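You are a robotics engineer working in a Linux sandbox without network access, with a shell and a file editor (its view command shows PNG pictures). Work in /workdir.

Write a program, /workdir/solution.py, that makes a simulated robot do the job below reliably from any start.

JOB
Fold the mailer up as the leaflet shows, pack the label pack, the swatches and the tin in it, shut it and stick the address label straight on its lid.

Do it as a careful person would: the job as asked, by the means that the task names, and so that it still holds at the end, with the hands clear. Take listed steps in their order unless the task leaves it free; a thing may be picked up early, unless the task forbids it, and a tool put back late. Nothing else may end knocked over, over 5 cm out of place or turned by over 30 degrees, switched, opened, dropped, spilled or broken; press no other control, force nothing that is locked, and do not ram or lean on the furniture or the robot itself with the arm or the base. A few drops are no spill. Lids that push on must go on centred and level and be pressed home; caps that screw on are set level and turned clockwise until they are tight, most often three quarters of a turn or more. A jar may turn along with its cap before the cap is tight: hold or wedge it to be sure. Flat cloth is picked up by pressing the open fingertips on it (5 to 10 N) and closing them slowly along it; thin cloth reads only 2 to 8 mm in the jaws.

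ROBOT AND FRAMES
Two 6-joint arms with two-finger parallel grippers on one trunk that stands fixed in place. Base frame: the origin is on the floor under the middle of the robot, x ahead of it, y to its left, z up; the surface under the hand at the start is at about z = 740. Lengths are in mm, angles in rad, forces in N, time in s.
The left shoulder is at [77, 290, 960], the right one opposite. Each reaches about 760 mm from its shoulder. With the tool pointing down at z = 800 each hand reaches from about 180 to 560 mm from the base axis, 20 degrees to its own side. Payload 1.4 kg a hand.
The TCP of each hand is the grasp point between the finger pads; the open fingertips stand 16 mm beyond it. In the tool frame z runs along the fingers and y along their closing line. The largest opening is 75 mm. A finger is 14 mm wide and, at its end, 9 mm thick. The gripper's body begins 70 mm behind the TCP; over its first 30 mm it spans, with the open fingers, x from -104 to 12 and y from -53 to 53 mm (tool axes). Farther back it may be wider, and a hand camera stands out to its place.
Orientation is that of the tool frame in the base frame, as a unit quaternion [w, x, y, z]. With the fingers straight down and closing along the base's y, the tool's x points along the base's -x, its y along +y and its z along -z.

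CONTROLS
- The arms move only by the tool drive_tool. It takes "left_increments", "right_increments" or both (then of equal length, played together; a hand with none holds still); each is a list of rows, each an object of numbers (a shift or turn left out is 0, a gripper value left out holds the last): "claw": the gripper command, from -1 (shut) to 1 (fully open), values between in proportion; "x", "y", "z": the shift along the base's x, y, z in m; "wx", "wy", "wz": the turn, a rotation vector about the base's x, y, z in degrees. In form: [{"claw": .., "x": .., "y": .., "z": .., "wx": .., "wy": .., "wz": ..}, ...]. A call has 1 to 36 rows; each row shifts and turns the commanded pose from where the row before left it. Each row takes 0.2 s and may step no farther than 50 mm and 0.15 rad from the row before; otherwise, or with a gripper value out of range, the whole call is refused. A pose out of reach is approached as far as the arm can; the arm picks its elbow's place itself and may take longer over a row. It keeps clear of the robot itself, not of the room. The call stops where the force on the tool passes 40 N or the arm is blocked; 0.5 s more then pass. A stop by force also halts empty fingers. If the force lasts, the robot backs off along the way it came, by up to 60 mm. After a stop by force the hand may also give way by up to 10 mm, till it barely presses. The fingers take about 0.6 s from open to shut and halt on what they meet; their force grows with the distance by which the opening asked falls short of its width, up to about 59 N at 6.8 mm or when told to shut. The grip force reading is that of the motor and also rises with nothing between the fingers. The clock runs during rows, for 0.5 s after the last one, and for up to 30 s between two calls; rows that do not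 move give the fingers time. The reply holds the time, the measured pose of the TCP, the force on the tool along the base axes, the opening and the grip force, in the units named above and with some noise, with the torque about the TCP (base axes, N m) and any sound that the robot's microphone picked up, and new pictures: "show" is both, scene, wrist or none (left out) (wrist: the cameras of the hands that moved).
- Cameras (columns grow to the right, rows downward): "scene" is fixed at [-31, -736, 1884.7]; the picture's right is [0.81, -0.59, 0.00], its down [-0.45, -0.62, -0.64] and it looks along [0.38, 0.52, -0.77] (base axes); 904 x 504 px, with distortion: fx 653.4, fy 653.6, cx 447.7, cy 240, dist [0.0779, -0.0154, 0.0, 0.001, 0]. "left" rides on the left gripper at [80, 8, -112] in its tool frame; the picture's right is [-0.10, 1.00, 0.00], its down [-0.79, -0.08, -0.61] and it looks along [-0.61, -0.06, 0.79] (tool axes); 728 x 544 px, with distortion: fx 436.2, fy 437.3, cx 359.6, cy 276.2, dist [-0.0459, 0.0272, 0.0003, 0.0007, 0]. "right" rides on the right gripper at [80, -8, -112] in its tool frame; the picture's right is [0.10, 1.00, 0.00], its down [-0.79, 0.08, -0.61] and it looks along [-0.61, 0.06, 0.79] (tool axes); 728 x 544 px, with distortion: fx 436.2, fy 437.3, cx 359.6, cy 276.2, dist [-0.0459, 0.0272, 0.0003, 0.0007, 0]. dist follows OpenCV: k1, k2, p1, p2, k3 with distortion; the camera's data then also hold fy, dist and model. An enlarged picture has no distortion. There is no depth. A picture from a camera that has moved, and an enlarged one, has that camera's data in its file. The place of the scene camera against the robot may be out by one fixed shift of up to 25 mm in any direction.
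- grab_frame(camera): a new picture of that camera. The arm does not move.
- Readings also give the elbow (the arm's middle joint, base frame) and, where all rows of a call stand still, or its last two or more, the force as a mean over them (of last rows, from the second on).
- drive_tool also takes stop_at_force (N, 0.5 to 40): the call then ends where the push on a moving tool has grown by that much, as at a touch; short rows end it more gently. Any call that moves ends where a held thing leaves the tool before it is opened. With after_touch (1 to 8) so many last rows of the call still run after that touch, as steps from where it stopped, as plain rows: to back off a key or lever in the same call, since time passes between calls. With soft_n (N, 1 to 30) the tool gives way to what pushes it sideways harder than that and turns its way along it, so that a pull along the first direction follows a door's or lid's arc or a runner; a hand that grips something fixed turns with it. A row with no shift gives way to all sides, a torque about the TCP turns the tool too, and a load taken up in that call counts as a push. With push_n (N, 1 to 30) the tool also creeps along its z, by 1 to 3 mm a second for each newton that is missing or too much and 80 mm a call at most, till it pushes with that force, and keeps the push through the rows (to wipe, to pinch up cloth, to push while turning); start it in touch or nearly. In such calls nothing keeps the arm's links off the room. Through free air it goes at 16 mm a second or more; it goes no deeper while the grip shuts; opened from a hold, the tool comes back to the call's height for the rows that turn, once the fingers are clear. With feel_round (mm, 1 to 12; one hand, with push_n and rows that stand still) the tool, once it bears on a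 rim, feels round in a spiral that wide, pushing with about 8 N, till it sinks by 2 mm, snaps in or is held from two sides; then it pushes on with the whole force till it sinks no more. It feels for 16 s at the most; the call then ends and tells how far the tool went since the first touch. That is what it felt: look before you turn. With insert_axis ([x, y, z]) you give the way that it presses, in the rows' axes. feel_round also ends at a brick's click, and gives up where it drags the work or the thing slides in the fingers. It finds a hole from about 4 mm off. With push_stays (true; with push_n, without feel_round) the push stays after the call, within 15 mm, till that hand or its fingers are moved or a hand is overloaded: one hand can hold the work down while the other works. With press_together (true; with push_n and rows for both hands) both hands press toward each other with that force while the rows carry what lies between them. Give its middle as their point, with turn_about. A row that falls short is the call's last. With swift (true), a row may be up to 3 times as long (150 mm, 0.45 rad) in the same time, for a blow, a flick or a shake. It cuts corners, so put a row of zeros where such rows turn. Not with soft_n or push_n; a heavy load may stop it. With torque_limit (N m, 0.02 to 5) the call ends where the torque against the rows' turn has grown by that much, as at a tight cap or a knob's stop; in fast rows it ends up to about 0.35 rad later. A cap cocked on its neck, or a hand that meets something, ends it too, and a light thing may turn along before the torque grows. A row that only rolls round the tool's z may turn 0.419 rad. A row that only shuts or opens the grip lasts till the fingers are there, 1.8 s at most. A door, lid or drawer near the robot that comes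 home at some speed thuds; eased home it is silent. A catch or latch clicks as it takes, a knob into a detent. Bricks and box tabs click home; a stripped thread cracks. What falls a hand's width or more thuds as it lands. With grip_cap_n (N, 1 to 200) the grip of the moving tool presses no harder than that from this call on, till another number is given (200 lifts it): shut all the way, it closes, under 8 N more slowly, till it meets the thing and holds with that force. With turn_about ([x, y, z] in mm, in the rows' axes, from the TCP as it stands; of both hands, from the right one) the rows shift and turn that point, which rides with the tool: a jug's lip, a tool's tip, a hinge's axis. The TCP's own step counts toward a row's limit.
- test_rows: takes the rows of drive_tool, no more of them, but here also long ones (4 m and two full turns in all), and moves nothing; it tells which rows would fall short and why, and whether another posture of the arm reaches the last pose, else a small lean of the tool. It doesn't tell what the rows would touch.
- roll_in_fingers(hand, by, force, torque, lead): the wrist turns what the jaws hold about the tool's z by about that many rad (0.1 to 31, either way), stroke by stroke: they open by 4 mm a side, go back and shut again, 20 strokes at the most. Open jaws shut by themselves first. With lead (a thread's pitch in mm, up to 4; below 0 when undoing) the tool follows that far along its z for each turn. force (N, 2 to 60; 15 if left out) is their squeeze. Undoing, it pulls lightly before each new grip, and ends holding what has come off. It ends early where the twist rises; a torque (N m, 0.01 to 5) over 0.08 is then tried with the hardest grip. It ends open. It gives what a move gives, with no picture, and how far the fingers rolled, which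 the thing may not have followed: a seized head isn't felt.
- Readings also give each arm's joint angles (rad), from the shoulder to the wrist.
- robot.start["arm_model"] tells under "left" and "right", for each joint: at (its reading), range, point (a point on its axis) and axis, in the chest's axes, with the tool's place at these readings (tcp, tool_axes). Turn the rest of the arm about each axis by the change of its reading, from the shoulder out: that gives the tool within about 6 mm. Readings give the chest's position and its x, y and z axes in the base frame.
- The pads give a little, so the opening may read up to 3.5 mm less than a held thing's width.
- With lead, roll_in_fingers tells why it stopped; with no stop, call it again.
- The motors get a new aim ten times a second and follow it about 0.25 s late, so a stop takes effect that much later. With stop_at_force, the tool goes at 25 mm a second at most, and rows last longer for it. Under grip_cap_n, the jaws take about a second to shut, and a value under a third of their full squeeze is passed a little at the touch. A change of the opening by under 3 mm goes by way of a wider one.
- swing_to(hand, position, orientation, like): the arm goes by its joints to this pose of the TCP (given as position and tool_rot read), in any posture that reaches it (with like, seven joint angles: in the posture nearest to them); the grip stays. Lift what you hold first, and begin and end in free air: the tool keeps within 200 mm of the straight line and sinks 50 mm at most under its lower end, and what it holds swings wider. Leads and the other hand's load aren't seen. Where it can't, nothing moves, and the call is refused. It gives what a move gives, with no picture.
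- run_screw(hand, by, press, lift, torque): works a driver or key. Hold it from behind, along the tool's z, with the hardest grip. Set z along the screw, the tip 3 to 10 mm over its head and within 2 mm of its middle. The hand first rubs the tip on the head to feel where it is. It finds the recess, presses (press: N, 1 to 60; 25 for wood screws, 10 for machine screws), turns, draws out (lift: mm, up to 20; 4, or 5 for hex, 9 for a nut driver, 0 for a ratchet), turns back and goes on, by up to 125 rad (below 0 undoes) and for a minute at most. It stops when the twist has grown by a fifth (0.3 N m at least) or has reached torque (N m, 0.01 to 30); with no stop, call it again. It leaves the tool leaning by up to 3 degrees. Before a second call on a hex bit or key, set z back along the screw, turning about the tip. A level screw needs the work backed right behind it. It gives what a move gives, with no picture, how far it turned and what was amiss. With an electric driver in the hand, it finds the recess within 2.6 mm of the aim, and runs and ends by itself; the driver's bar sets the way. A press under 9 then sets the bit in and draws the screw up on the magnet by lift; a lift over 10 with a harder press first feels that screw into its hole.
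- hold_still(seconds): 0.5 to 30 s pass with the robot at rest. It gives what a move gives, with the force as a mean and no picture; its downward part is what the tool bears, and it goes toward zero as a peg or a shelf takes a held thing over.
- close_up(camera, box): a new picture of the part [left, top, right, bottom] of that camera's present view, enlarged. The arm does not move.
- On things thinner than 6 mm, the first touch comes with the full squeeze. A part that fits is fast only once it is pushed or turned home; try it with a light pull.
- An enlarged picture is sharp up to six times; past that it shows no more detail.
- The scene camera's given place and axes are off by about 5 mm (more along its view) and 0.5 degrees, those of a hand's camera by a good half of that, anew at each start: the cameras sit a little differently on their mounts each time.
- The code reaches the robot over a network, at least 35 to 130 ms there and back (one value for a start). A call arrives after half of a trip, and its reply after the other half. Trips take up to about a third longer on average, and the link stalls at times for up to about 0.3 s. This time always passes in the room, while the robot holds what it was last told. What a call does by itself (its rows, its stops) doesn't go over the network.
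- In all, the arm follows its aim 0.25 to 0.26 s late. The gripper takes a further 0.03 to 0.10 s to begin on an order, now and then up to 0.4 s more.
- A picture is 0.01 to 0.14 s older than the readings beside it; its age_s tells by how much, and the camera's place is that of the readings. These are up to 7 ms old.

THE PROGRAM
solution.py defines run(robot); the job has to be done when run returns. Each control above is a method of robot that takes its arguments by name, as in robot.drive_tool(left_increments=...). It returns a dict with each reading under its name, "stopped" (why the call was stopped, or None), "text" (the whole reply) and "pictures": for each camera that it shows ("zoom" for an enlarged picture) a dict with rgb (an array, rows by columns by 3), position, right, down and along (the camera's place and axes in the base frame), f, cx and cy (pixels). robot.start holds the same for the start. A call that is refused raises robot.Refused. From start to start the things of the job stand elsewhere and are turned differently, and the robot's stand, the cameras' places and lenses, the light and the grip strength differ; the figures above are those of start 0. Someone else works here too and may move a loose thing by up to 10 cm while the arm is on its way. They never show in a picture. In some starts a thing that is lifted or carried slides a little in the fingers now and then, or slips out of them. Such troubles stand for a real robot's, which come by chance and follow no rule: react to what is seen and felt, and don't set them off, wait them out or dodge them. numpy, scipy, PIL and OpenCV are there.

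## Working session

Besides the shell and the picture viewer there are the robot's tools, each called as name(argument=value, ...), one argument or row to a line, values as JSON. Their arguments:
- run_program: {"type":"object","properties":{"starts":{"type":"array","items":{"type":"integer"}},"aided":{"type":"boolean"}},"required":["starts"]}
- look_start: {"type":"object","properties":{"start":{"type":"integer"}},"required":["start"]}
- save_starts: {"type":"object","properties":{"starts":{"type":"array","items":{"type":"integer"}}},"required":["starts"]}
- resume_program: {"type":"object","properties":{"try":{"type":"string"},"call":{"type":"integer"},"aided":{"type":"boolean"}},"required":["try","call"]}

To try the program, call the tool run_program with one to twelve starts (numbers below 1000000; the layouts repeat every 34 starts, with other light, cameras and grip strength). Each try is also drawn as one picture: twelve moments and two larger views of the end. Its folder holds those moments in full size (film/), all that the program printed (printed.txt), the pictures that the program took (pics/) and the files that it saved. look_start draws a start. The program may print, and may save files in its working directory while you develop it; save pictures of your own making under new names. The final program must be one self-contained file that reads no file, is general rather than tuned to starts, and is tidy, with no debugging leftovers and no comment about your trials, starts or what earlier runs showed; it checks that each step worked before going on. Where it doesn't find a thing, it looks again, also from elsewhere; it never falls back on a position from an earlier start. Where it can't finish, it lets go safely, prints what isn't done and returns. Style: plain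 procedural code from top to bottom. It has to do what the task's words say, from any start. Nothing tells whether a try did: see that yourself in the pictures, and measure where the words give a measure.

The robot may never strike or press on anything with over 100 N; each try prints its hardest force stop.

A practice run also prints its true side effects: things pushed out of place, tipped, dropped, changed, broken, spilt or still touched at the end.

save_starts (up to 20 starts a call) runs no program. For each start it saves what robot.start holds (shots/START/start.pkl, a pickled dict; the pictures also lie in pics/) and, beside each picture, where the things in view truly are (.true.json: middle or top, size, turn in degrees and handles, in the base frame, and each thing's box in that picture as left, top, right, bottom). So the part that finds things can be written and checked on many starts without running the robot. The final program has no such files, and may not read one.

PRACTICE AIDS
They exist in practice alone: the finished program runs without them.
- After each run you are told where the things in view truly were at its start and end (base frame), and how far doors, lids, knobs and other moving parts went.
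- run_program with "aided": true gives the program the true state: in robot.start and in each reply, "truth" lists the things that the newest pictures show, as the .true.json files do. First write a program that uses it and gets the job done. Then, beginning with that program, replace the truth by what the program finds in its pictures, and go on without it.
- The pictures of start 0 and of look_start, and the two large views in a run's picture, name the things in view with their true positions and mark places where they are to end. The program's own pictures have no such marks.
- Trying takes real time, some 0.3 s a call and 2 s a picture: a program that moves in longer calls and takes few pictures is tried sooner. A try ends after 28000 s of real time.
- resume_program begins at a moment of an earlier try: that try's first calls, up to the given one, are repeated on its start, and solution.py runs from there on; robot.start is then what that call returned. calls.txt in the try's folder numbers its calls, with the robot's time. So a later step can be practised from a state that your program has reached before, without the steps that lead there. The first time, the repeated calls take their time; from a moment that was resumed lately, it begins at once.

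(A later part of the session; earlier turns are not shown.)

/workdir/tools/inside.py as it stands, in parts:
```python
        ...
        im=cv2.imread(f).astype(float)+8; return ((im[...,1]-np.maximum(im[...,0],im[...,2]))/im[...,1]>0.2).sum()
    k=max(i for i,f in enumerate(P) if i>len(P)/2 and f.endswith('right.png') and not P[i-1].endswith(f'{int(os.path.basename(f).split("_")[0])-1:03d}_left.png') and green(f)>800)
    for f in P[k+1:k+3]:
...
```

```bash
cd /workdir; cat > tools/tailpics.py <<'E'
import cv2,numpy as np,glob,os,sys
d='/workdir/runs/'+sys.argv[1]+'/pics/'; a,b=int(sys.argv[2]),int(sys.argv[3])
P=[f for f in sorted(glob.glob(d+'*.png'),key=lambda f:int(os.path.basename(f).split('_')[0])) if a<=int(os.path.basename(f).split('_')[0])<=b]
I=[]
for f in P:
    im=cv2.resize(cv2.imread(f)[20:380,140:590],(300,240),interpolation=cv2.INTER_AREA); cv2.putText(im,os.path.basename(f)[:5],(4,16),0,0.5,(0,0,255),2); I.append(im)
while len(I)%6: I.append(I[0]*0)
cv2.imwrite('/workdir/v/'+(sys.argv[4] if len(sys.argv)>4 else 'a')+'.png',np.vstack([np.hstack(I[i:i+6]) for i in range(0,len(I),6)]))
E
for s in 213 215; do ls runs/104_start$s/pics | grep png | tail -62 | sed 's/eft.png//;s/ight.png//' | tr '\n' ' '; echo; done; cat src/e_lid.py
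```

```text
705_r 708_r 711_r 714_r 718_r 721_r 724_r 727_r 730_r 733_r 736_r 739_r 742_r 745_r 750_l 751_r 754_r 757_r 760_r 764_r 767_r 770_r 773_r 776_r 779_r 782_r 785_r 788_r 791_r 794_r 797_r 800_r 803_r 806_r 809_r 813_r 816_r 821_l 822_r 825_r 828_r 831_r 834_r 837_r 840_r 843_r 846_r 849_r 852_r 855_r 858_r 862_r 865_r 868_r 871_r 874_r 877_r 880_r 883_r 886_r 891_l 892_r 
173_l 174_r 187_l 188_r 199_l 200_r 213_l 214_r 226_l 227_r 237_l 238_r 248_l 249_r 259_l 260_r 275_l 276_r 290_l 291_r 301_l 302_r 322_l 323_r 344_l 345_r 364_l 365_r 377_l 378_r 409_r 435_l 463_l 464_r 475_l 476_r 479_l 482_l 504_l 505_r 508_l 531_l 532_r 535_r 558_l 559_r 581_l 582_r 593_l 594_r 604_l 605_r 621_l 622_r 636_l 637_r 651_l 652_r 665_l 666_r 680_l 681_r 
# ---------------------------------------------------------------- shutting the lid

def both(job, make_path):
    """Each hand with the path for its side of the mailer."""
    return [item for side in (-1, 1) for item in (arm_at(job, side), make_path(side))]


def crease_wings(job):
    """Both hands take a wing each and bend it forward, so that the two turns cancel."""
    def grip(side, angle):
        upright = panel_pose("lid", {"back": 90})
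        pose = inverse(upright) @ hand(carry(upright, (side * 121, 190, CARD / 2)), 90 + side * 90, side * 56 * X)
        return job.box @ panel_pose(("wing", side), {**job.angles, ("wing", side): angle}) @ pose

    start = {side: job.angles["wing", side] for side in (-1, 1)}
    for arm in job.arms:
        arm.opening = 36
    swing(job, *both(job, lambda side: grip(side, start[side]) @ shift(z=-42)))
    move(job, *both(job, lambda side: point(grip(side, start[side]), speed=70)), within=2.5, grip_cap_n=200)
    move(job, *both(job, lambda side: point(grip(side, start[side]), 0)))
    MARK(job,'gripped',*job.arms)
    move(job, *both(job, lambda side: [grip(side, angle) for angle in np.linspace(start[side], 73, 5)[1:]]))
    MARK(job,'bent',*job.arms)
    move(job, *both(job, lambda side: [grip(side, 58), grip(side, 40), point(grip(side, 40), 36),
                                       point(grip(side, 40)), grip(side, 40) @ shift(z=-50)]))
    return {("wing", -1): 35, ("wing", 1): 35, "lid": 0}


def wing_way(job, side, wing, lid, clamp=0.0, back_off=0.0):
    upright = panel_pose("lid", {"back": 90})
    panel = panel_pose(("wing", side), {"back": 90, ("wing", side): wing})
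    tilt = np.interp(lid, [84, 140, 180], [-12, -23, -55]) + np.interp(wing, [40, 85], [12, 0])
    pose = turn(Z, -side * 4) @ turn(X, tilt) @ hand((0, 0, 0), 90 + side * 90, side * 50 * X)
    corners = carry(pose, [(x, y, TIP) for x in (-7, 7) for y in (-17, 17)])
    corner = corners[np.argmin(corners @ (side * X + Y))]
    place = carry(panel, (side * 127, 207, -back_off))
    lowered = panel_pose("lid", {"back": job.angles["back"], "lid": lid - job.angles["back"]}) @ inverse(upright)
    tipped = lid - job.angles["back"] - job.angles["lid"]
    push = (panel[:3, 2] * min(2.5, (wing - min(job.angles["wing", side], 50)) / 14) - side * clamp * X
            - Z * clamp * 0.55 * np.sin(np.radians(lid)) - Y * spring(175, tipped) / 150)
    return placed(job, lowered @ shift(*place - corner) @ pose, 27, lowered[:3, :3] @ push * (not back_off))


def lower_wings(job):
    """One fingertip of each hand folds a wing in till the other bears on its crease. The hands
    then draw the lid down between them till the wings are inside the side walls, come back to
    where friction alone can hold it, and ease off slowly."""
    def way(*values):
        return wing_way(job, *values)

    start, lid = {side: job.angles["wing", side] for side in (-1, 1)}, job.angles["back"] + job.angles["lid"]
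    rest = 127 if start[-1] + start[1] < 90 else 123
    for arm in job.arms:
        arm.opening = 27
    swing(job, *both(job, lambda side: shift(*job.box[:3, 0] * side * 40) @ way(side, start[side], lid, 0, 12).pose))
    move(job, *both(job, lambda side: way(side, start[side], lid, 0, 12)), within=2.5)
    move(job, *both(job, lambda side: [way(side, wing, lid) for wing in np.linspace(start[side], 93, 5)[1:]]), speed=60)
    MARK(job,'in',*job.arms)
    move(job, *both(job, lambda side: [way(side, 94, lid, 3), way(side, 94, lid, 7)]), speed=60)
    MARK(job,'clamp',*job.arms)
    for angle in np.linspace(lid, 146, 5)[1:]:
        move(job, *both(job, lambda side: way(side, 94, angle, 7)), speed=60)
        MARK(job,round(angle),*job.arms)
    move(job, *both(job, lambda side: [way(side, 94, rest, 7), way(side, 94, rest, 3)]), speed=50)
    move(job, *both(job, lambda side: way(side, 91, rest, 0, 5)), speed=8)
    move(job, *both(job, lambda side: [way(side, 90, rest, 0, 12), way(side, 90, rest, 0, 12).pose @ shift(z=-40)]))
    return {("wing", -1): 87, ("wing", 1): 87, "lid": 42}


def fold_tuck(job):
    """The left hand holds the lid across a wing. The right one pushes the tuck over with one
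    finger and squeezes it against the lid."""
    left, right = job.arms
    lid = panel_pose("lid", job.angles) @ shift(0, 236.4, CARD / 2) @ turn(X, -90)

    def way(angle, radius, opening, pressing=1):
        along, normal = direction(Y, 90 + angle), direction(Y, 180 + angle)
        finger = along * radius - normal * CARD / 2 + Y * np.interp(angle, [70, 110], [6.5, 0])
        pose = (shift(*finger + 18 * X) @ turn(X, np.interp(angle, [0, 50, 100], [24, 14, 0]))
                @ hand(Y * opening / 2 + 4 * Z, 180, 36 * X))
        return placed(job, lid @ pose, opening, lid[:3, :3] @ normal * pressing * spring(164, max(angle, 0)) / radius)

    def squeezing(forward, opening, press=0):
        return placed(job, lid @ hand((18, -forward, -29), 180, 36 * X), opening, -press * Z)

    grip = job.box @ lid @ hand((-75, 0, -46), 0, -68 * X)
    path = [way(-20, 46, 0), way(-5, 43, 0), way(25, 45, 0, 1.4), way(45, 52, 0, 1.6), way(60, 49, 0, 1.5),
            way(65, 45, 20, 1.3), way(70, 42, 40), way(76, 40, 60), way(95, 38, 60), way(115, 37, 60), way(133, 36, 60)]
    left.opening, right.opening = 48, 0
    swing(job, left, grip @ shift(z=-85), right, shift(0, -140, 45) @ path[0].pose)
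    move(job, left, grip, right, [shift(z=40) @ path[0].pose, path[0].pose], within=2.5, grip_cap_n=200)
    move(job, left, [point(grip, 0), point(grip), point(grip, push=-4 * Z), point(grip, push=-8 * Z)])
    MARK(job,'held',left,right)
    move(job, right, path[1:4], speed=70)
    MARK(job,'stretch',left,right)
    for force in (1.5, 3, 4.5, 6, 7.5):
        if (carry(right.pose, TIP * Z) - carry(right.goal, TIP * Z)) @ job.box[:3, 1] < 5:
            break
        move(job, right, [point(path[3].pose, push=path[3].push - force * job.box[:3, 1])] * 2)
        MARK(job,f'more {force}',right)
    for stretch in (path[4:5], path[5:]):
        move(job, right, stretch, speed=70)
        MARK(job,'stretch',left,right)
    move(job, right, [squeezing(10, 44, 2), squeezing(6, 28, 2), squeezing(4, 21, 2)])
    depth = -carry(inverse(job.box @ lid) @ right.pose, TIP * Z)[2]
    LOG('depth',round(depth,1))
    move(job, right, [squeezing(4, np.clip(0.53 * depth - 2.5, 7, 17), 2)] * 3)
    MARK(job,'squeezed',left,right)
    away = way(85, 38, 60, 0)
    move(job, right, [squeezing(6, 28), squeezing(12, 50), way(133, 36, 60, 0), way(110, 37, 60, 0), away,
                      shift(z=40) @ away.pose, shift(0, -160, 40) @ away.pose])
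    move(job, left, [point(grip), point(grip, 36), point(grip), grip @ shift(z=-75)])
    return {"tuck": 82, "lid": 0, ("wing", -1): 0, ("wing", 1): 0}


def tucked_in(lid):
    """The angles to expect of a lid that is down or nearly so: the front wall holds its tuck flap in."""
    return {"lid": lid, "tuck": 95}


def push_lid(job):
    """The open jaws straddle the lid's front edge, which draws the tuck in as the lid goes down."""
    right = job.arms[1]

    def way(rise, opening, force, gap=0.0):
        lid = panel_pose("lid", {"back": job.angles["back"], "lid": 180 - job.angles["back"] - rise})
        tilt = np.interp(rise, [0, 16, 24], [0, 22, 28]) if rise < 24 else 52 - rise
        pose = turn(X, tilt) @ hand((0, 0, 0), 180, 22 * X)
        corner = carry(pose, (0, 0, TIP)) + carry(turn(X, tilt), (-6.5, opening / 2, -2.6))
        return placed(job, shift(*carry(lid, (0, 206, -gap)) - corner) @ pose, opening, (0, 0.3 * force, -force))

    rise = max(42, 180 - job.angles["back"] - job.angles["lid"])
    right.opening = 56
    swing(job, right, shift(0, -130, 50) @ way(rise, 56, 0, 12).pose)
    move(job, right, [shift(z=35) @ way(rise, 56, 0, 12).pose, way(rise, 56, 0, 12)], within=2)
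    for opening in (26, 21, 17):
        move(job, right, [way(rise - 2, 46, 0.5), way(39, opening + 5, 1.5), way(34, opening, 2)], speed=50)
        MARK(job,34,right)
        if right.pose[2, 3] - right.goal[2, 3] > 12:
            raise Trouble("the wings have caught on the side walls")
        move(job, right, [way(27, opening, 2.5), way(20, opening, 3)], speed=40)
        MARK(job,20,right)
        if right.pose[2, 3] - right.goal[2, 3] < 5.5:
            break
        move(job, right, [way(30, opening, 1), way(38, 46, 0.5), way(rise, 56, 0)], speed=40)
    else:
        raise Trouble("the tuck flap does not go in")
    move(job, right, [way(19, 42, 3), way(17, 54, 3), way(8, 54, 3.5), way(0, 54, 4)], speed=50)
    MARK(job,0,right)
    move(job, right, [way(-2, 54, 8), way(-2, 54, 12), way(-2, 54, 12)], speed=60)
    MARK(job,'pressed',right)
    job.went_home = right.pose[2, 3] - right.goal[2, 3] < 2
    move(job, right, [way(0, 54, 3), way(5, 54, 1.5), way(12, 54, 1)], speed=20)
    move(job, right, [way(25, 54, 0), way(40, 54, 0), way(40, 54, 0, 40)], speed=30)
    return tucked_in(97)


def shift_shut_box(job, goal):
    """Take the shut mailer between the two hands and slide it to another place."""
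    def way(side, box, gap=0.0, force=0.0, height=30.0):
        pose = hand((side * (104 + gap), 0, height), 90, (side * 18, -8, 0))
        return point(box @ pose, 0, -side * force * box[:3, 0])

    for arm in job.arms:
        arm.opening = 0
    swing(job, *both(job, lambda side: way(side, job.box, 14, 0, 100).pose))
    move(job, *both(job, lambda side: way(side, job.box, 14)), within=3)
    move(job, *both(job, lambda side: [way(side, job.box), way(side, job.box, 0, 3.5)]), speed=50)
    places = [between(job.box, goal, 0.5), goal]
    move(job, *both(job, lambda side: [way(side, place, 0, 3.5) for place in places]), speed=70)
    move(job, *both(job, lambda side: [way(side, goal), way(side, goal, 14), way(side, goal, 14, 0, 100)]))
    job.box = goal
```

```bash
cd /workdir; python3 tools/tailpics.py 104_start215 463 700 a; ls runs/104_start213/pics | grep png | sed 's/eft.png//;s/ight.png//' | sed -n 68,125p | tr '\n' ' '; echo; awk '$1>=535{printf "%s:%s:%s ", $1,$2,substr($4,1,2)}' runs/104_start215/calls.txt
```

```text
331_l 332_r 352_l 353_r 373_l 374_r 408_r 429_l 462_l 463_r 471_l 472_r 475_l 495_l 496_r 499_l 523_l 524_r 527_r 550_l 551_r 561_l 562_r 582_l 583_r 594_l 595_r 606_l 607_r 625_l 626_r 642_l 643_r 654_l 655_r 658_r 661_r 680_l 681_r 684_r 687_r 690_r 693_r 696_r 699_r 702_r 705_r 708_r 711_r 714_r 718_r 721_r 724_r 727_r 730_r 733_r 736_r 739_r 
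535:953.7:dr 536:955.5:dr 537:956.3:dr 538:957.9:dr 539:960.4:dr 540:961.7:ho 541:961.8:gr 542:961.9:gr 543:965.5:dr 544:966.7:dr 545:967.5:dr 546:968.9:dr 547:972.9:dr 548:976.0:dr 549:978.7:dr 550:980.0:ho 551:980.1:gr 552:980.2:gr 553:989.4:dr 554:990.4:dr 555:991.1:dr 556:991.9:dr 557:994.0:dr 558:995.0:dr 559:996.6:dr 560:998.3:dr 561:999.9:dr 562:1001.4:dr 563:1003.5:dr 564:1005.1:dr 565:1006.4:dr 566:1009.0:dr 567:1010.5:ho 568:1010.6:gr 569:1010.7:gr 570:1019.6:dr 571:1021.9:dr 572:1022.7:dr 573:1023.5:dr 574:1026.4:dr 575:1028.2:dr 576:1031.6:dr 577:1032.8:dr 578:1037.5:dr 579:1043.7:dr 580:1046.2:dr 581:1047.5:ho 582:1047.5:gr 583:1047.7:gr 584:1053.5:dr 585:1055.7:dr 586:1056.5:dr 587:1057.3:dr 588:1059.2:dr 589:1061.0:dr 590:1064.2:dr 591:1065.4:dr 592:1070.2:dr 593:1076.3:dr 594:1078.8:dr 595:1080.2:ho 596:1080.2:gr 597:1080.4:gr 598:1086.5:dr 599:1088.7:dr 600:1089.6:dr 601:1090.4:dr 602:1092.2:dr 603:1094.0:dr 604:1097.3:dr 605:1098.5:dr 606:1103.5:dr 607:1109.6:dr 608:1112.1:dr 609:1113.5:ho 610:1113.5:gr 611:1113.6:gr 612:1119.5:dr 613:1121.7:dr 614:1122.5:dr 615:1123.2:dr 616:1125.1:dr 617:1126.9:dr 618:1130.3:dr 619:1131.5:dr 620:1136.4:dr 621:1142.6:dr 622:1145.1:dr 623:1146.4:ho 624:1146.5:gr 625:1146.6:gr 626:1156.0:sw 627:1156.7:sw 
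```

View /workdir/v/a.png

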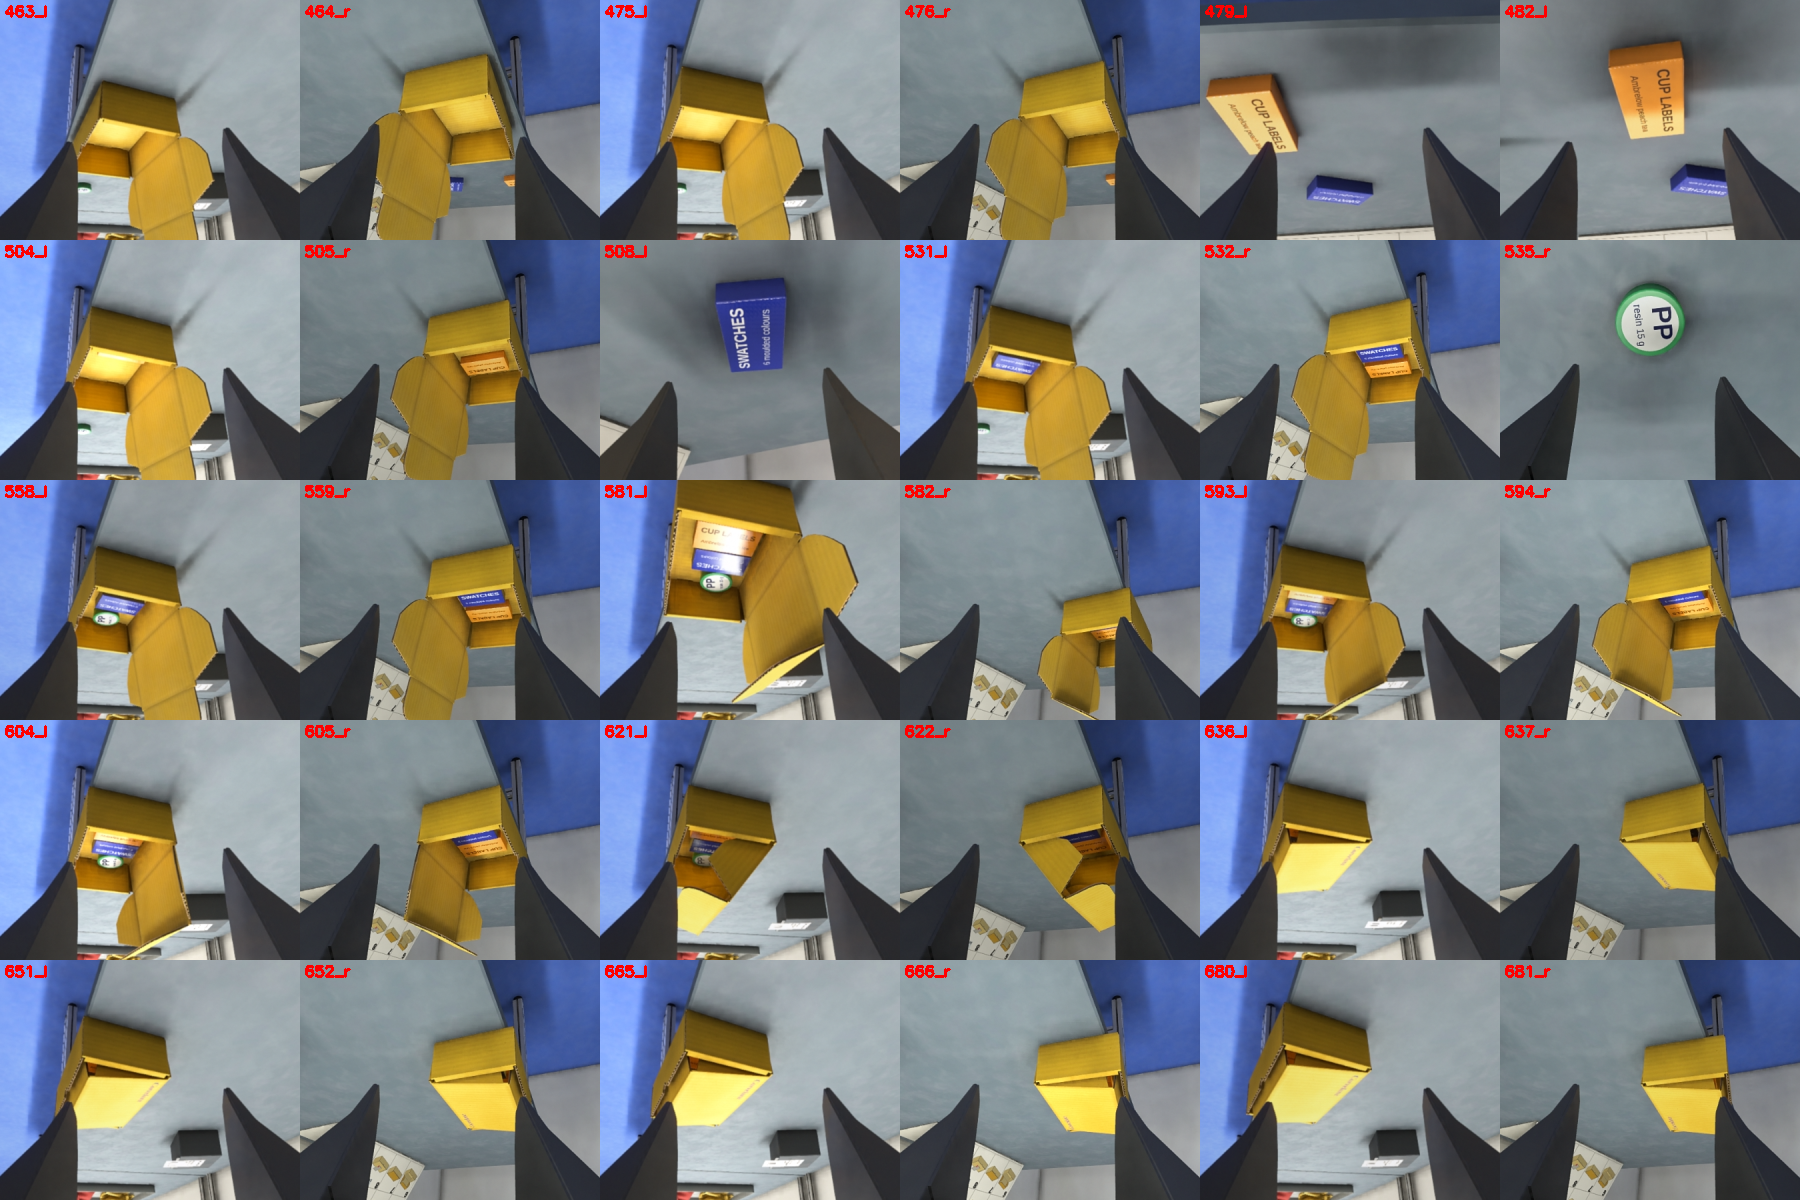

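```bash
cd /workdir; python3 tools/tailpics.py 104_start213 550 702 b; awk '$1>=600 && $1<=672{printf "%s:%s:%s ", $1,$2,substr($4,1,2)}' runs/104_start213/calls.txt; echo; grep -n "def CHECK" -A16 src/dev.py; grep -E "fold_tuck|push_lid|shift_shut|rub_label|crease_wings|lower_wings" -A0 runs/101_start152/log.txt | cut -c1-200 | head -20; tail -48 runs/101_start152/log.txt | cut -c1-210
```

```text
600:1144.2:dr 601:1145.7:ho 602:1145.8:gr 603:1147.8:dr 604:1149.2:ho 605:1149.4:gr 606:1155.2:dr 607:1156.5:dr 608:1157.3:dr 609:1158.2:dr 610:1159.5:dr 611:1160.3:dr 612:1161.2:dr 613:1162.0:dr 614:1162.9:dr 615:1164.1:dr 616:1165.0:sw 617:1165.8:sw 618:1166.7:sw 619:1167.5:sw 620:1169.7:dr 621:1174.9:dr 622:1176.3:ho 623:1176.5:gr 624:1176.7:gr 625:1186.5:dr 626:1188.0:ho 627:1188.1:gr 628:1190.1:dr 629:1191.6:ho 630:1191.7:gr 631:1194.1:dr 632:1195.5:ho 633:1195.7:gr 634:1197.9:dr 635:1199.3:ho 636:1199.4:gr 637:1204.4:dr 638:1205.8:ho 639:1206.0:gr 640:1208.2:dr 641:1209.6:ho 642:1209.7:gr 643:1212.5:dr 644:1213.9:ho 645:1214.1:gr 646:1217.7:dr 647:1219.1:ho 648:1219.3:gr 649:1221.3:dr 650:1222.8:ho 651:1222.9:gr 652:1225.3:dr 653:1226.7:ho 654:1226.9:gr 655:1229.1:dr 656:1230.5:ho 657:1230.7:gr 658:1235.5:dr 659:1237.0:ho 660:1237.1:gr 661:1239.3:dr 662:1240.7:ho 663:1240.9:gr 664:1243.7:dr 665:1245.2:ho 666:1245.3:gr 667:1249.0:dr 668:1250.4:ho 669:1250.6:gr 670:1252.6:dr 671:1254.1:ho 672:1254.2:gr 
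60:def CHECK(job,box,angles,share,expected):
61-    SPY.fresh=False; T=SPY.truth; seen=set(SPY.recent); SPY.recent=[]
62-    with open('states.pkl','ab') as f: pickle.dump((SPY.n,dict(T),job.D,box,angles,seen),f)
63-    o=f'==> ({box[0,3]:.0f},{box[1,3]:.0f},{yaw_of(box):.0f}) sh{share:.2f}'
64-    if 'mailer' in seen:
65-        d=inverse(TPOSE(job,'mailer'))@box
66-        if np.abs(d[:2,3]).max()>2.5 or abs(yaw_of(d))>1.4: o+=f' OFF{d[:2,3]} {yaw_of(d):.1f} t{T["mailer"]["tilt"]}'
67-    for k in FOLDS:
68-        t=T[TN[k]]['now'] if TN[k] in seen else None; off=t is not None and abs(t-angles[k])>4
69-        if off or k in(expected or {}) and (len(expected)<9 or abs(angles[k]-job.angles[k])>4): o+=f' {short(k)}:{angles[k]:.0f}'+(f'!{t:.0f}' if off else '')
70-    LOG(o)
71-_ob=observe
72-def observe(job,expected=None):
73-    global TAG
74-    TAG=('observe',expected or {},dict(job.angles),job.box.copy())
75-    if not DRY: _ob(job,expected); TAG=''; return
76-    free=[a for a in job.arms if not a.push.any()]
[533 932s] ==> (383,3,-89) sh0.86
[540 944s] held  l:tip[-75.1  75.6 127.9] err[-0.1  1.3 -4.1] F[1.3 0.1 2.1] w2 r:tip[ 17.8 109.2 221. ] err[-0.2  0.4  0.5] F[ 0.9 -1.1 -0.8] w0 F=90 B=84 L=-1 lfe~90 lbe=90 lO=90 lP=82 lI=97 rfe~90 rbe~90 rO~
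[542 946s] stretch  l:tip[-74.6  74.5 127.8] err[ 0.4  0.3 -4.1] F[ 1.3 -3.6  3.6] w2 r:tip[ 20.8  66.  222.5] err[ 2.8  9.7 -0.5] F[-1.4  6.7  2.1] w0 F=90 B=84 T=22 lfe~90 lbe=90 lO=90 lP=82 lI=97 lW=2 rfe~90
[544 947s] more 1.5  r:tip[ 20.5  60.4 221.2] err[ 2.5  4.1 -1.8] F[-2.1  7.   1. ] w0 F=90 B=84 T=27 lfe~90 lbe=90 lO=90 lP=82 lI=97 lW=3 rfe~90 rbe~90 rO~90 rP~82 rI~97 rW=-1 box=[379, 9, 742],-92,t0
[546 948s] stretch  l:tip[-74.3  74.  128. ] err[ 0.7 -0.3 -4. ] F[-0.3 -2.   2.3] w3 r:tip[ 18.5  48.5 213.8] err[ 0.5 -0.5  1.9] F[ 1.7 -0.1  4.3] w0 F~90 B=84 T=48 lfe~90 lbe=90 lO=90 lP=82 lI=97 lW=3 rfe~90
[548 950s] stretch  l:tip[-83.9  78.5 120.1] err[ -8.9   4.3 -11.9] F[-0.3 -0.1  5.9] w3 r:tip[ 21.5  96.3 147.5] err[  3.5  15.8 -10.4] F[ 2.1 -7.9  1.3] w60 F~90 B=84 L=10 T=142 lfe~90 lbe=90 lO=90 lP=82 lI=9
[549 952s]    ~ stopped in row 4 (right hand): the held thing left the tool; the commanded pose is now the measured one
[552 954s] depth 32.3
[554 956s] squeezed  l:tip[-84.3  76.9 120.5] err[ -9.3   2.7 -11.5] F[-0.6 -1.5  4.4] w2 r:tip[ 22.7  71.2 146.4] err[ 4.7 -1.4 -3. ] F[ 2.1 -1.3  3. ] w16 F~90 B=84 L=8 T=158 lfe~90 lbe=90 lO=90 lP=82 lI=97 l
[560 967s] ==> (384,3,-86) sh0.83 lid:-3 tuck:77 w-:-3 w+:-3
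[571 990s] ==> (383,-1,-89) sh0.84
[579 1000s] gripped  l:tip[-120.5   77.5  132.1] err[0.4 2.1 0.7] F[-0.  -1.   0.1] w2 r:tip[121.3  75.  132.5] err[ 0.3 -0.5  1. ] F[ 0.2 -2.5  0.4] w2 F~90 B~84 L=-1 T~158 lfe~90 lbe=90 lO=90 lP=82 lI=97 lW=-
[581 1004s] bent  l:tip[-96.6  40.5 135.5] err[ 0.6 -1.1 -0.4] F[-3.4 -2.4  1.1] w2 r:tip[ 97.6  40.9 136.2] err[ 0.5 -0.8  0.4] F[ 3.  -2.3 -0.6] w2 F~90 B~84 T=82 lfe~90 lbe=90 lO=90 lP=82 lI=97 lW=73 rfe~90 
[586 1011s] ==> (386,-0,-89) sh0.79 lid:-1 w-:33 w+:34
[592 1025s] in  l:tip[-94.7  46.4 141.2] err[-2.4 -1.1 -1.5] F[-4.  -4.8 -0.3] w27 r:tip[ 97.3  46.5 140.9] err[ 5.  -1.  -1.7] F[ 4.2 -3.5 -0.9] w27 F~90 B~84 L=-3 T=82 lfe~90 lbe=90 lO=90 lP=82 lI=97 lW=85 rf
[594 1026s] clamp  l:tip[-91.7  46.9 140.9] err[-0.1 -0.7 -1.8] F[-8.9 -2.2  1.8] w27 r:tip[ 93.9  46.7 140.8] err[ 2.3 -0.8 -1.8] F[ 9.5 -3.9  3.6] w27 F~90 B~84 L=-2 T=82 lfe~90 lbe=90 lO=90 lP=82 lI=97 lW=87
[596 1028s] 100  l:tip[-90.7  27.6 136.4] err[0.8 0.7 1.9] F[-9.7  2.9  3.7] w27 r:tip[ 92.4  29.1 136.6] err[0.9 2.3 2.1] F[10.6  2.9  3.1] w27 F~90 B~84 L=9 T=82 lfe~90 lbe=90 lO=90 lP=82 lI=97 lW=88 rfe~90 r
[598 1030s] 115  l:tip[-90.6  11.7 127.6] err[0.9 2.4 6.5] F[-10.5   1.8   3.3] w27 r:tip[ 91.7  13.3 128.7] err[0.1 4.  7.5] F[12.1  1.2  3.6] w27 F~90 B~84 L~9 T~82 lfe~90 lbe=90 lO=90 lP=82 lI=97 lW=89 rfe~9
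[600 1032s] 131  l:tip[-90.1   2.7 116.7] err[ 1.3  6.6 13.2] F[-11.    0.5   2.6] w27 r:tip[ 90.5   3.9 118.5] err[-1.   7.7 15. ] F[11.6  0.6  2.7] w28 F~90 B~84 L~9 T~82 lfe~90 lbe=90 lO=90 lP=82 lI=97 lW=90
[602 1034s] 146  l:tip[-91.3 -10.9  82.9] err[0.1 0.4 1. ] F[-11.    0.    2.9] w27 r:tip[91.5 -8.2 85.9] err[0.1 3.2 4. ] F[11.2  0.1  4.2] w28 F~90 B~84 L~9 T~82 lfe~90 lbe=90 lO=90 lP=82 lI=97 lW=89 rfe~90 r
[609 1043s] ==> (387,-2,-91) sh0.70 lid:44 w-:87 w+:91
[615 1057s] 34  r:tip[  7.3 -16.3 114.3] err[ 0.8 -0.3  3.5] F[-0.9  0.7  1.8] w26 F=90 B=84 L=61 T=120 lfe~90 lbe~90 lO~90 lP=82 lI~97 lW=88 rfe~90 rbe~90 rO=90 rP=82 rI=97 rW=88 box=[392, 2, 741],-90,t0
[617 1059s] 20  r:tip[  7.4 -23.3  90.1] err[ 0.9  2.  -1. ] F[-0.5 -0.6  4.7] w26 F=90 B=84 L=77 T=116 lfe~90 lbe~90 lO~90 lP=82 lI~97 lW=88 rfe~90 rbe~90 rO=90 rP=82 rI=97 rW=88 box=[397, 3, 741],-90,t0
[619 1062s] 0  r:tip[  7.7 -33.1  67.3] err[ 1.2 11.8 -0.9] F[ 0.8 -1.6  3.1] w54 F=90 B=84 L=95 T=90 lfe~90 lbe~90 lO~90 lP=81 lI~97 lW=89 rfe~90 rbe~90 rO=90 rP=81 rI=98 rW=89 box=[395, 2, 741],-90,t0
[621 1064s] pressed  r:tip[  9.5 -32.7  61. ] err[ 3.  12.3 -4.2] F[-0.5 -3.5 11.1] w54 F=90 B=84 L=98 T=89 lfe~90 lbe~90 lO~90 lP=81 lI~97 lW~89 rfe~90 rbe=90 rO=90 rP=81 rI=99 rW=89 box=[395, 2, 741],-90,t0
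[627 1079s] ==> (394,-4,-90) sh0.83 front:78!90 lid:97!89 tuck:96!89 i+:95!100
[638 1102s] ==> (433,-11,-75) sh0.92 lid:86 tuck:95!90 i+:95!100
[644 1112s] label fit 0.96 [ 0.1  0.8 -0.4]
[644 1112s] label vs truth [-1.1  1.3  0. ] -0.1
[653 1125s] gripped  r:tip[ 401.3 -135.6   86.2] err[ 3.5  2.8 11.2] F[ 0.7 -3.   3.2] w0 F~90 B~84 L=87 T=90 lfe~90 lbe=90 lO=90 lP=81 lI=99 lW=89 rfe=90 rbe~90 rO=90 rP=80 rI=100 rW=89 box=[433, -7, 741],-74,
[668 1145s]    ~ 2.78 times; it has an f, cx and cy of its own
[668 1145s] hangs 1.0 [-0.2 53.3 20.1] -0.1
[668 1145s]    label-goal [  0.5   9.7 127. ] -1.0 [ 96. 158.]
[674 1152s] down  r:tip[ 17.4 -28.2  90. ] err[1.  2.1 3.7] F[ 0.7 -0.9  2.8] w0 F=90 B=84 L=88 T=90 lfe~90 lbe~90 lO=90 lP=81 lI=99 lW=89 rfe~90 rbe=90 rO=90 rP=80 rI=100 rW=89 box=[435, -7, 741],-74,t0
[674 1152s]    label-goal [-1.   0.8 80. ] -1.0 [67. 94.]
[688 1180s] peeled under [  0.4 -63.5  -6.8] upper [  0.1 -28.2 -11.5] F [-0.6  3.7  4.1]
[689 1183s] free under [ -2.2 -64.2  66.6] upper [ -2.3 -28.5  61.9] F [-0.7 -0.  -1.3]
[689 1183s]    label-goal [-1.   0.8 80. ] -1.0 [67. 94.]
[693 1191s] ==> (430,-13,-74) sh0.83 lid:97 tuck:77!88 t-:84!79 t+:83!78 i+:95!102
[701 1203s] final label 0.9 [-1.4  1.  -0. ] -1.4
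[701 1203s]    label-goal [-1.6 -1.1 65. ] -1.0 [63. 66.]
[705 1207s] ==> (429,-13,-74) sh0.84 tuck:77!88 t-:85!79 t+:84!78 i+:95!102
[718 1232s] ==> (416,-23,-73) sh0.81 lid:93 tuck:82!89 t-:85!78 i-:97!101 t+:84!78 i+:95!103
[726 1244s] final label 0.82 [-1.   1.5 -0.9] -0.7
[726 1244s]    label-goal [-1.3 -0.5 64. ] 0.0 [62. 66.]
[730 1249s] ==> (416,-23,-73) sh0.78 lid:93 tuck:82!89 t-:85!78 i-:97!101 t+:84!78 i+:95!103
[730 1249s] SAID The mailer is folded, packed, shut and labelled.
[731 1249s] END F=90 B=90 L=93 T=89 lfe~90 lbe~90 lO=90 lP=78 lI=101 lW~89 rfe~90 rbe=90 rO=90 rP=78 rI=103 rW=88 box=[418, -20, 741],-73,t0
```

View /workdir/v/b.png

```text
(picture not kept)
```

```bash
cd /workdir; cat src/f_label.py; grep -n "def spring" -A6 src/*.py
```

```text
# ---------------------------------------------------------------- the address label

LABEL_EDGE = edge_points([np.array([(-30, -52.5), (30, -52.5), (30, 52.5), (-30, 52.5)])], 0, 3)


def fit_label(views, pose, hanging=False):
    """Fit the edges of the label, or of its far end if it hangs. Gives its pose and the share that was found."""
    points, directions = (part[LABEL_EDGE[0][:, 1] > (12 if hanging else -60)] for part in LABEL_EDGE)
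    spread = (9, 9, 3, 0.1, 0.02, 0.1) if hanging else (9, 9, 0.3, 0.002, 0.002, 0.15)
    papers = [np.where(view.hidden, np.nan,
                       cv2.morphologyEx(view.tints["white"] * 255, cv2.MORPH_CLOSE, np.ones((9, 9)))) for view in views]
    change = np.zeros(6)

    def moved(change):
        return pose @ frame(rotation(change[3:]), change[:3])

    def misses(change):
        places = carry(moved(change), points)
        return np.concatenate([((found - project(view.picture, view.camera, places)) * normals).sum(1)[good]
                               for view, (found, normals, good, _) in zip(views, matches)] + [change / spread])

    for reach in (30, 24, 16, 10, 6, 4, 3):
        matches = [find_edges(view, paper, view.camera, carry(moved(change), points),
                              directions @ moved(change)[:3, :3].T, reach, 18) for view, paper in zip(views, papers)]
        change = least_squares(misses, change, loss="cauchy", f_scale=reach / 4, x_scale=spread).x
    in_sight = sum(visible.sum() for *_, visible in matches)
    return moved(change), np.sum(np.abs(misses(change)[:-6]) < 1.5) / max(len(points) / 2, in_sight)


def find_label(job, views):
    """The label's pose on its feeder, or None. Its free end is the one toward the right arm."""
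    right = job.arms[1]
    for guess in candidates(job, views, "address label", doubt=10)[:20]:
        pose, share = fit_label([view for view in views if view.arm is right], guess)
        if share > 0.72:
            return pose if pose[:2, 1] @ (pose[:2, 3] - right.points[0][:2]) > 0 else pose @ turn(Z, 180)
    return None


def see_label(job):
    """The label's pose on its feeder, from close by."""
    right, name = job.arms[1], "address label"
    right.opening = 75
    for _ in range(3):
        place, views = job.things[name][:3, 3], []
        heading = wrist_heading(right, place)
        for turned in (95, 60):
            swing(job, right, within_reach(right, lambda lean: [
                hand(place, heading + turned, carry(turn(Z, heading), -lean * X), (-20, 0, 125))])[0])
            views += look(job, right)
        pose, share = fit_label(views, job.things[name])
        LOG('label fit',round(share,2),(inverse(job.things[name])@pose)[:3,3])
        if share > 0.65:
            return pose
        pose = find_label(job, views + [view for place in [REST] + SURVEY for view in look_from(job, place, right)])
        if pose is not None:
            job.things[name] = pose
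    raise Trouble("the address label could not be made out")


def label_grip(label, pitch, roll, depth=11.0):
    """The hand at the label's near end, one finger over it and one under it."""
    return label @ hand((0, depth - LABEL_SIZE[1] / 2, 0), 90 + roll * 90, (pitch - 90) * Y)


def peel_label(job, label):
    """Draw the label up off its feeder. Gives the side that the hand's camera is on."""
    right = job.arms[1]
    back = shift(*label[:3, :3] @ (0, -30, 0))
    grips = [(label_grip(label, pitch, roll), roll) for pitch in (28, 34, 40, 46) for roll in (-1, 1)]
    grip, roll = max(grips, key=lambda way: min(0.15, room_of(right, [back @ way[0], way[0], shift(z=70) @ way[0]])))
    right.opening = 26
    swing(job, right, shift(z=70) @ back @ grip)
    move(job, right, back @ grip, within=2)
    move(job, right, point(grip, speed=50), within=1.5, grip_cap_n=200)
    move(job, right, [point(grip, 0), point(grip), point(grip)])
    MARK(job,'gripped',right)
    upward = label[:3, :3] @ (0, 0.15, 0.52)
    move(job, right, [shift(*upward * length) @ grip for length in (45, 150)], speed=30)
    return roll


def label_spot(job):
    """The place on the shut lid where the leaflet shows the label."""
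    return job.box @ shift(*carry(panel_pose("lid", job.angles), (20, 180.2, 0)))


def look_at_spot(job):
    left, views = job.arms[0], []
    left.opening = 0
    for heading, lean in ((0, (-28, 0, 0)), (-40, (-26, -4, 0))):
        swing(job, left, label_spot(job) @ hand((0, 35, 10), heading, lean, (0, 0, 150)))
        views += look(job, left)
    return views


def holding(spot, roll, slope, lift=0.0, length=94.5):
    """The hand with the label, whose far edge lies on the lid while the rest rises at this slope."""
    return spot @ hand((0, 52.5, 3 + lift) + length * direction(-Y, slope), 90 + roll * 90, -62 * Y)


def aim_label(job, roll):
    """Hold the label over the lid and see how it hangs. Gives the spot to aim at, allowing for the
    label's drift as it goes down, or None if no label hangs there."""
    right, spot = job.arms[1], label_spot(job)
    right.opening = 0
    swing(job, right, holding(spot, roll, 39, 45))
    move(job, right, holding(spot, roll, 39, 14), within=1.5)
    views = look_at_spot(job)
    tip = frame(spot[:3, :3], carry(right.pose, TIP * Z))
    pose, share = fit_label(views, tip @ shift(0, 74, -59) @ turn(X, -43) @ shift(y=-52.5), hanging=True)
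    hangs = flat(*carry(pose, 52.5 * Y)[:2], yaw_of(pose), spot[2, 3]) @ shift(y=-52.5)
    LOG('hangs',round(share,2),carry(inverse(spot)@pose,52.5*Y),round(yaw_of(inverse(spot)@pose),1)); LAB(job)
    return spot @ shift(-4, 4.5) @ inverse(hangs) @ spot if share > 0.4 else None


def smooth_label(job, along):
    """Rub a half of the label on: the fingertips press on it and spread, which doesn't drag the mailer.
    Gives the height at which they felt the lid."""
    left, spot, heights = job.arms[0], label_spot(job), []

    def way(across, height, opening=None, force=0.0):
        pose = hand((across, along, 3 + along * 0.05 + height), 0, (-30, -3, 0))
        return point(spot @ pose, opening, -force * Z)

    go_above(job, left, way(0, 10).pose, 0, 25)
    for across in (0, 21, -21):
        with suppress(Stopped):
            move(job, left, [way(across, 10, 0), point(way(across, 1).pose, speed=25), way(across, 0, 0, 4)]
                 + [way(across, 0, opening, 7) for opening in (0, 13, 26, 40, 40)] + [way(across, 0, 40, 2)])
        heights.append(carry(left.pose, TIP * Z)[2] - TABLE)
        move(job, left, way(across, 10))
    move(job, left, way(-21, 60))
    return np.median(heights)


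def free_finger(job, aim, roll):
    """The finger under the label's stiff end sticks to it. Pitch it upright while pressing on the lid,
    then part the jaws, so that the other finger holds the label down."""
    right = job.arms[1]

    def way(pitch, opening, height, back=0.0, force=0.0):
        under = np.array([0, -42 - back, height])
        pose = hand(under + direction(Y, 90 - pitch) * opening / 2, 90 + roll * 90, (pitch - 90) * Y)
        return point(aim @ pose, opening, -force * Z)

    move(job, right, [way(28, 0, 11), way(28, 18, 11), way(28, 18, 11)])
    for force in (5, 8, 11):
        with suppress(Stopped):
            for stretch in ([(32, 18, 7, 0, force / 2), (40, 18, 5, 1, force)], [(60, 18, 4, 3, force)],
                            [(80, 18, 2, 5, force), (97, 18, 0, 6, force)]):
                move(job, right, [way(*stage) for stage in stretch], speed=80)
            move(job, right, [way(97, 12 + back, 0.1 * back, back, force + 1) for back in (6, 12, 18, 24)], speed=20)
            SIDE(job,'peeled')
            if (right.pose[:3, 3] - way(97, 36, 0, 24).pose[:3, 3])[2] < 9:
                break
    move(job, right, [way(97, 36, 3, 24, 2), way(97, 36, 27, 24), way(97, 36, 70, 24)], speed=50)
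    SIDE(job,'free'); LAB(job)


def label_error(job):
    """How far the label lies from its place and how askew, or None if it isn't seen on the lid."""
    views, spot = look_at_spot(job), label_spot(job)
    pose, share = max((fit_label(views, spot @ shift(y=along)) for along in (0, -9, 9)), key=lambda fit: fit[1])
    off = inverse(spot) @ pose
    LOG('final label',round(share,2),off[:3,3],round(yaw_of(off),1)); LAB(job)
    return (np.linalg.norm(off[:2, 3]), abs(yaw_of(off))) if share > 0.45 else None


def stick_label(job):
    """Lay the label on the lid from its far edge on. A label that has clung to the finger is still in the hand."""
    left, right = job.arms
    if job.roll is None:
        job.roll = peel_label(job, see_label(job))
    aim = aim_label(job, job.roll)
    if aim is None:
        job.roll = None
        raise Trouble("the address label is not in the hand")
    move(job, right, holding(aim, job.roll, 39, 9), within=1.5)
    move(job, right, [holding(aim, job.roll, slope) for slope in (39, 36, 28, 18, 10, 5)], speed=27)
    MARK(job,'down',right); LAB(job)
    smooth_label(job, 25)
    swing(job, left, rest_pose(left))
    free_finger(job, aim, job.roll)
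    observe(job, tucked_in(job.angles["lid"]))
    job.labelled = label_error(job) is not None


def rub_label(job):
    job.went_home = smooth_label(job, -25) < 72
    return tucked_in(97)
src/d_fold.py:25:def spring(length, angle, rest=0.0):
src/d_fold.py-26-    """The torque with which a crease of this length resists being folded on from its rest."""
src/d_fold.py-27-    return CREASE * length * min(angle - rest, 7 + 0.44 * (angle - min(rest, 0)))
src/d_fold.py-28-
src/d_fold.py-29-
src/d_fold.py-30-def hold_down(job, arm, place, heading, lean, opening=75, force=20):
src/d_fold.py-31-    pose = job.box @ hand(place, heading, lean)
```

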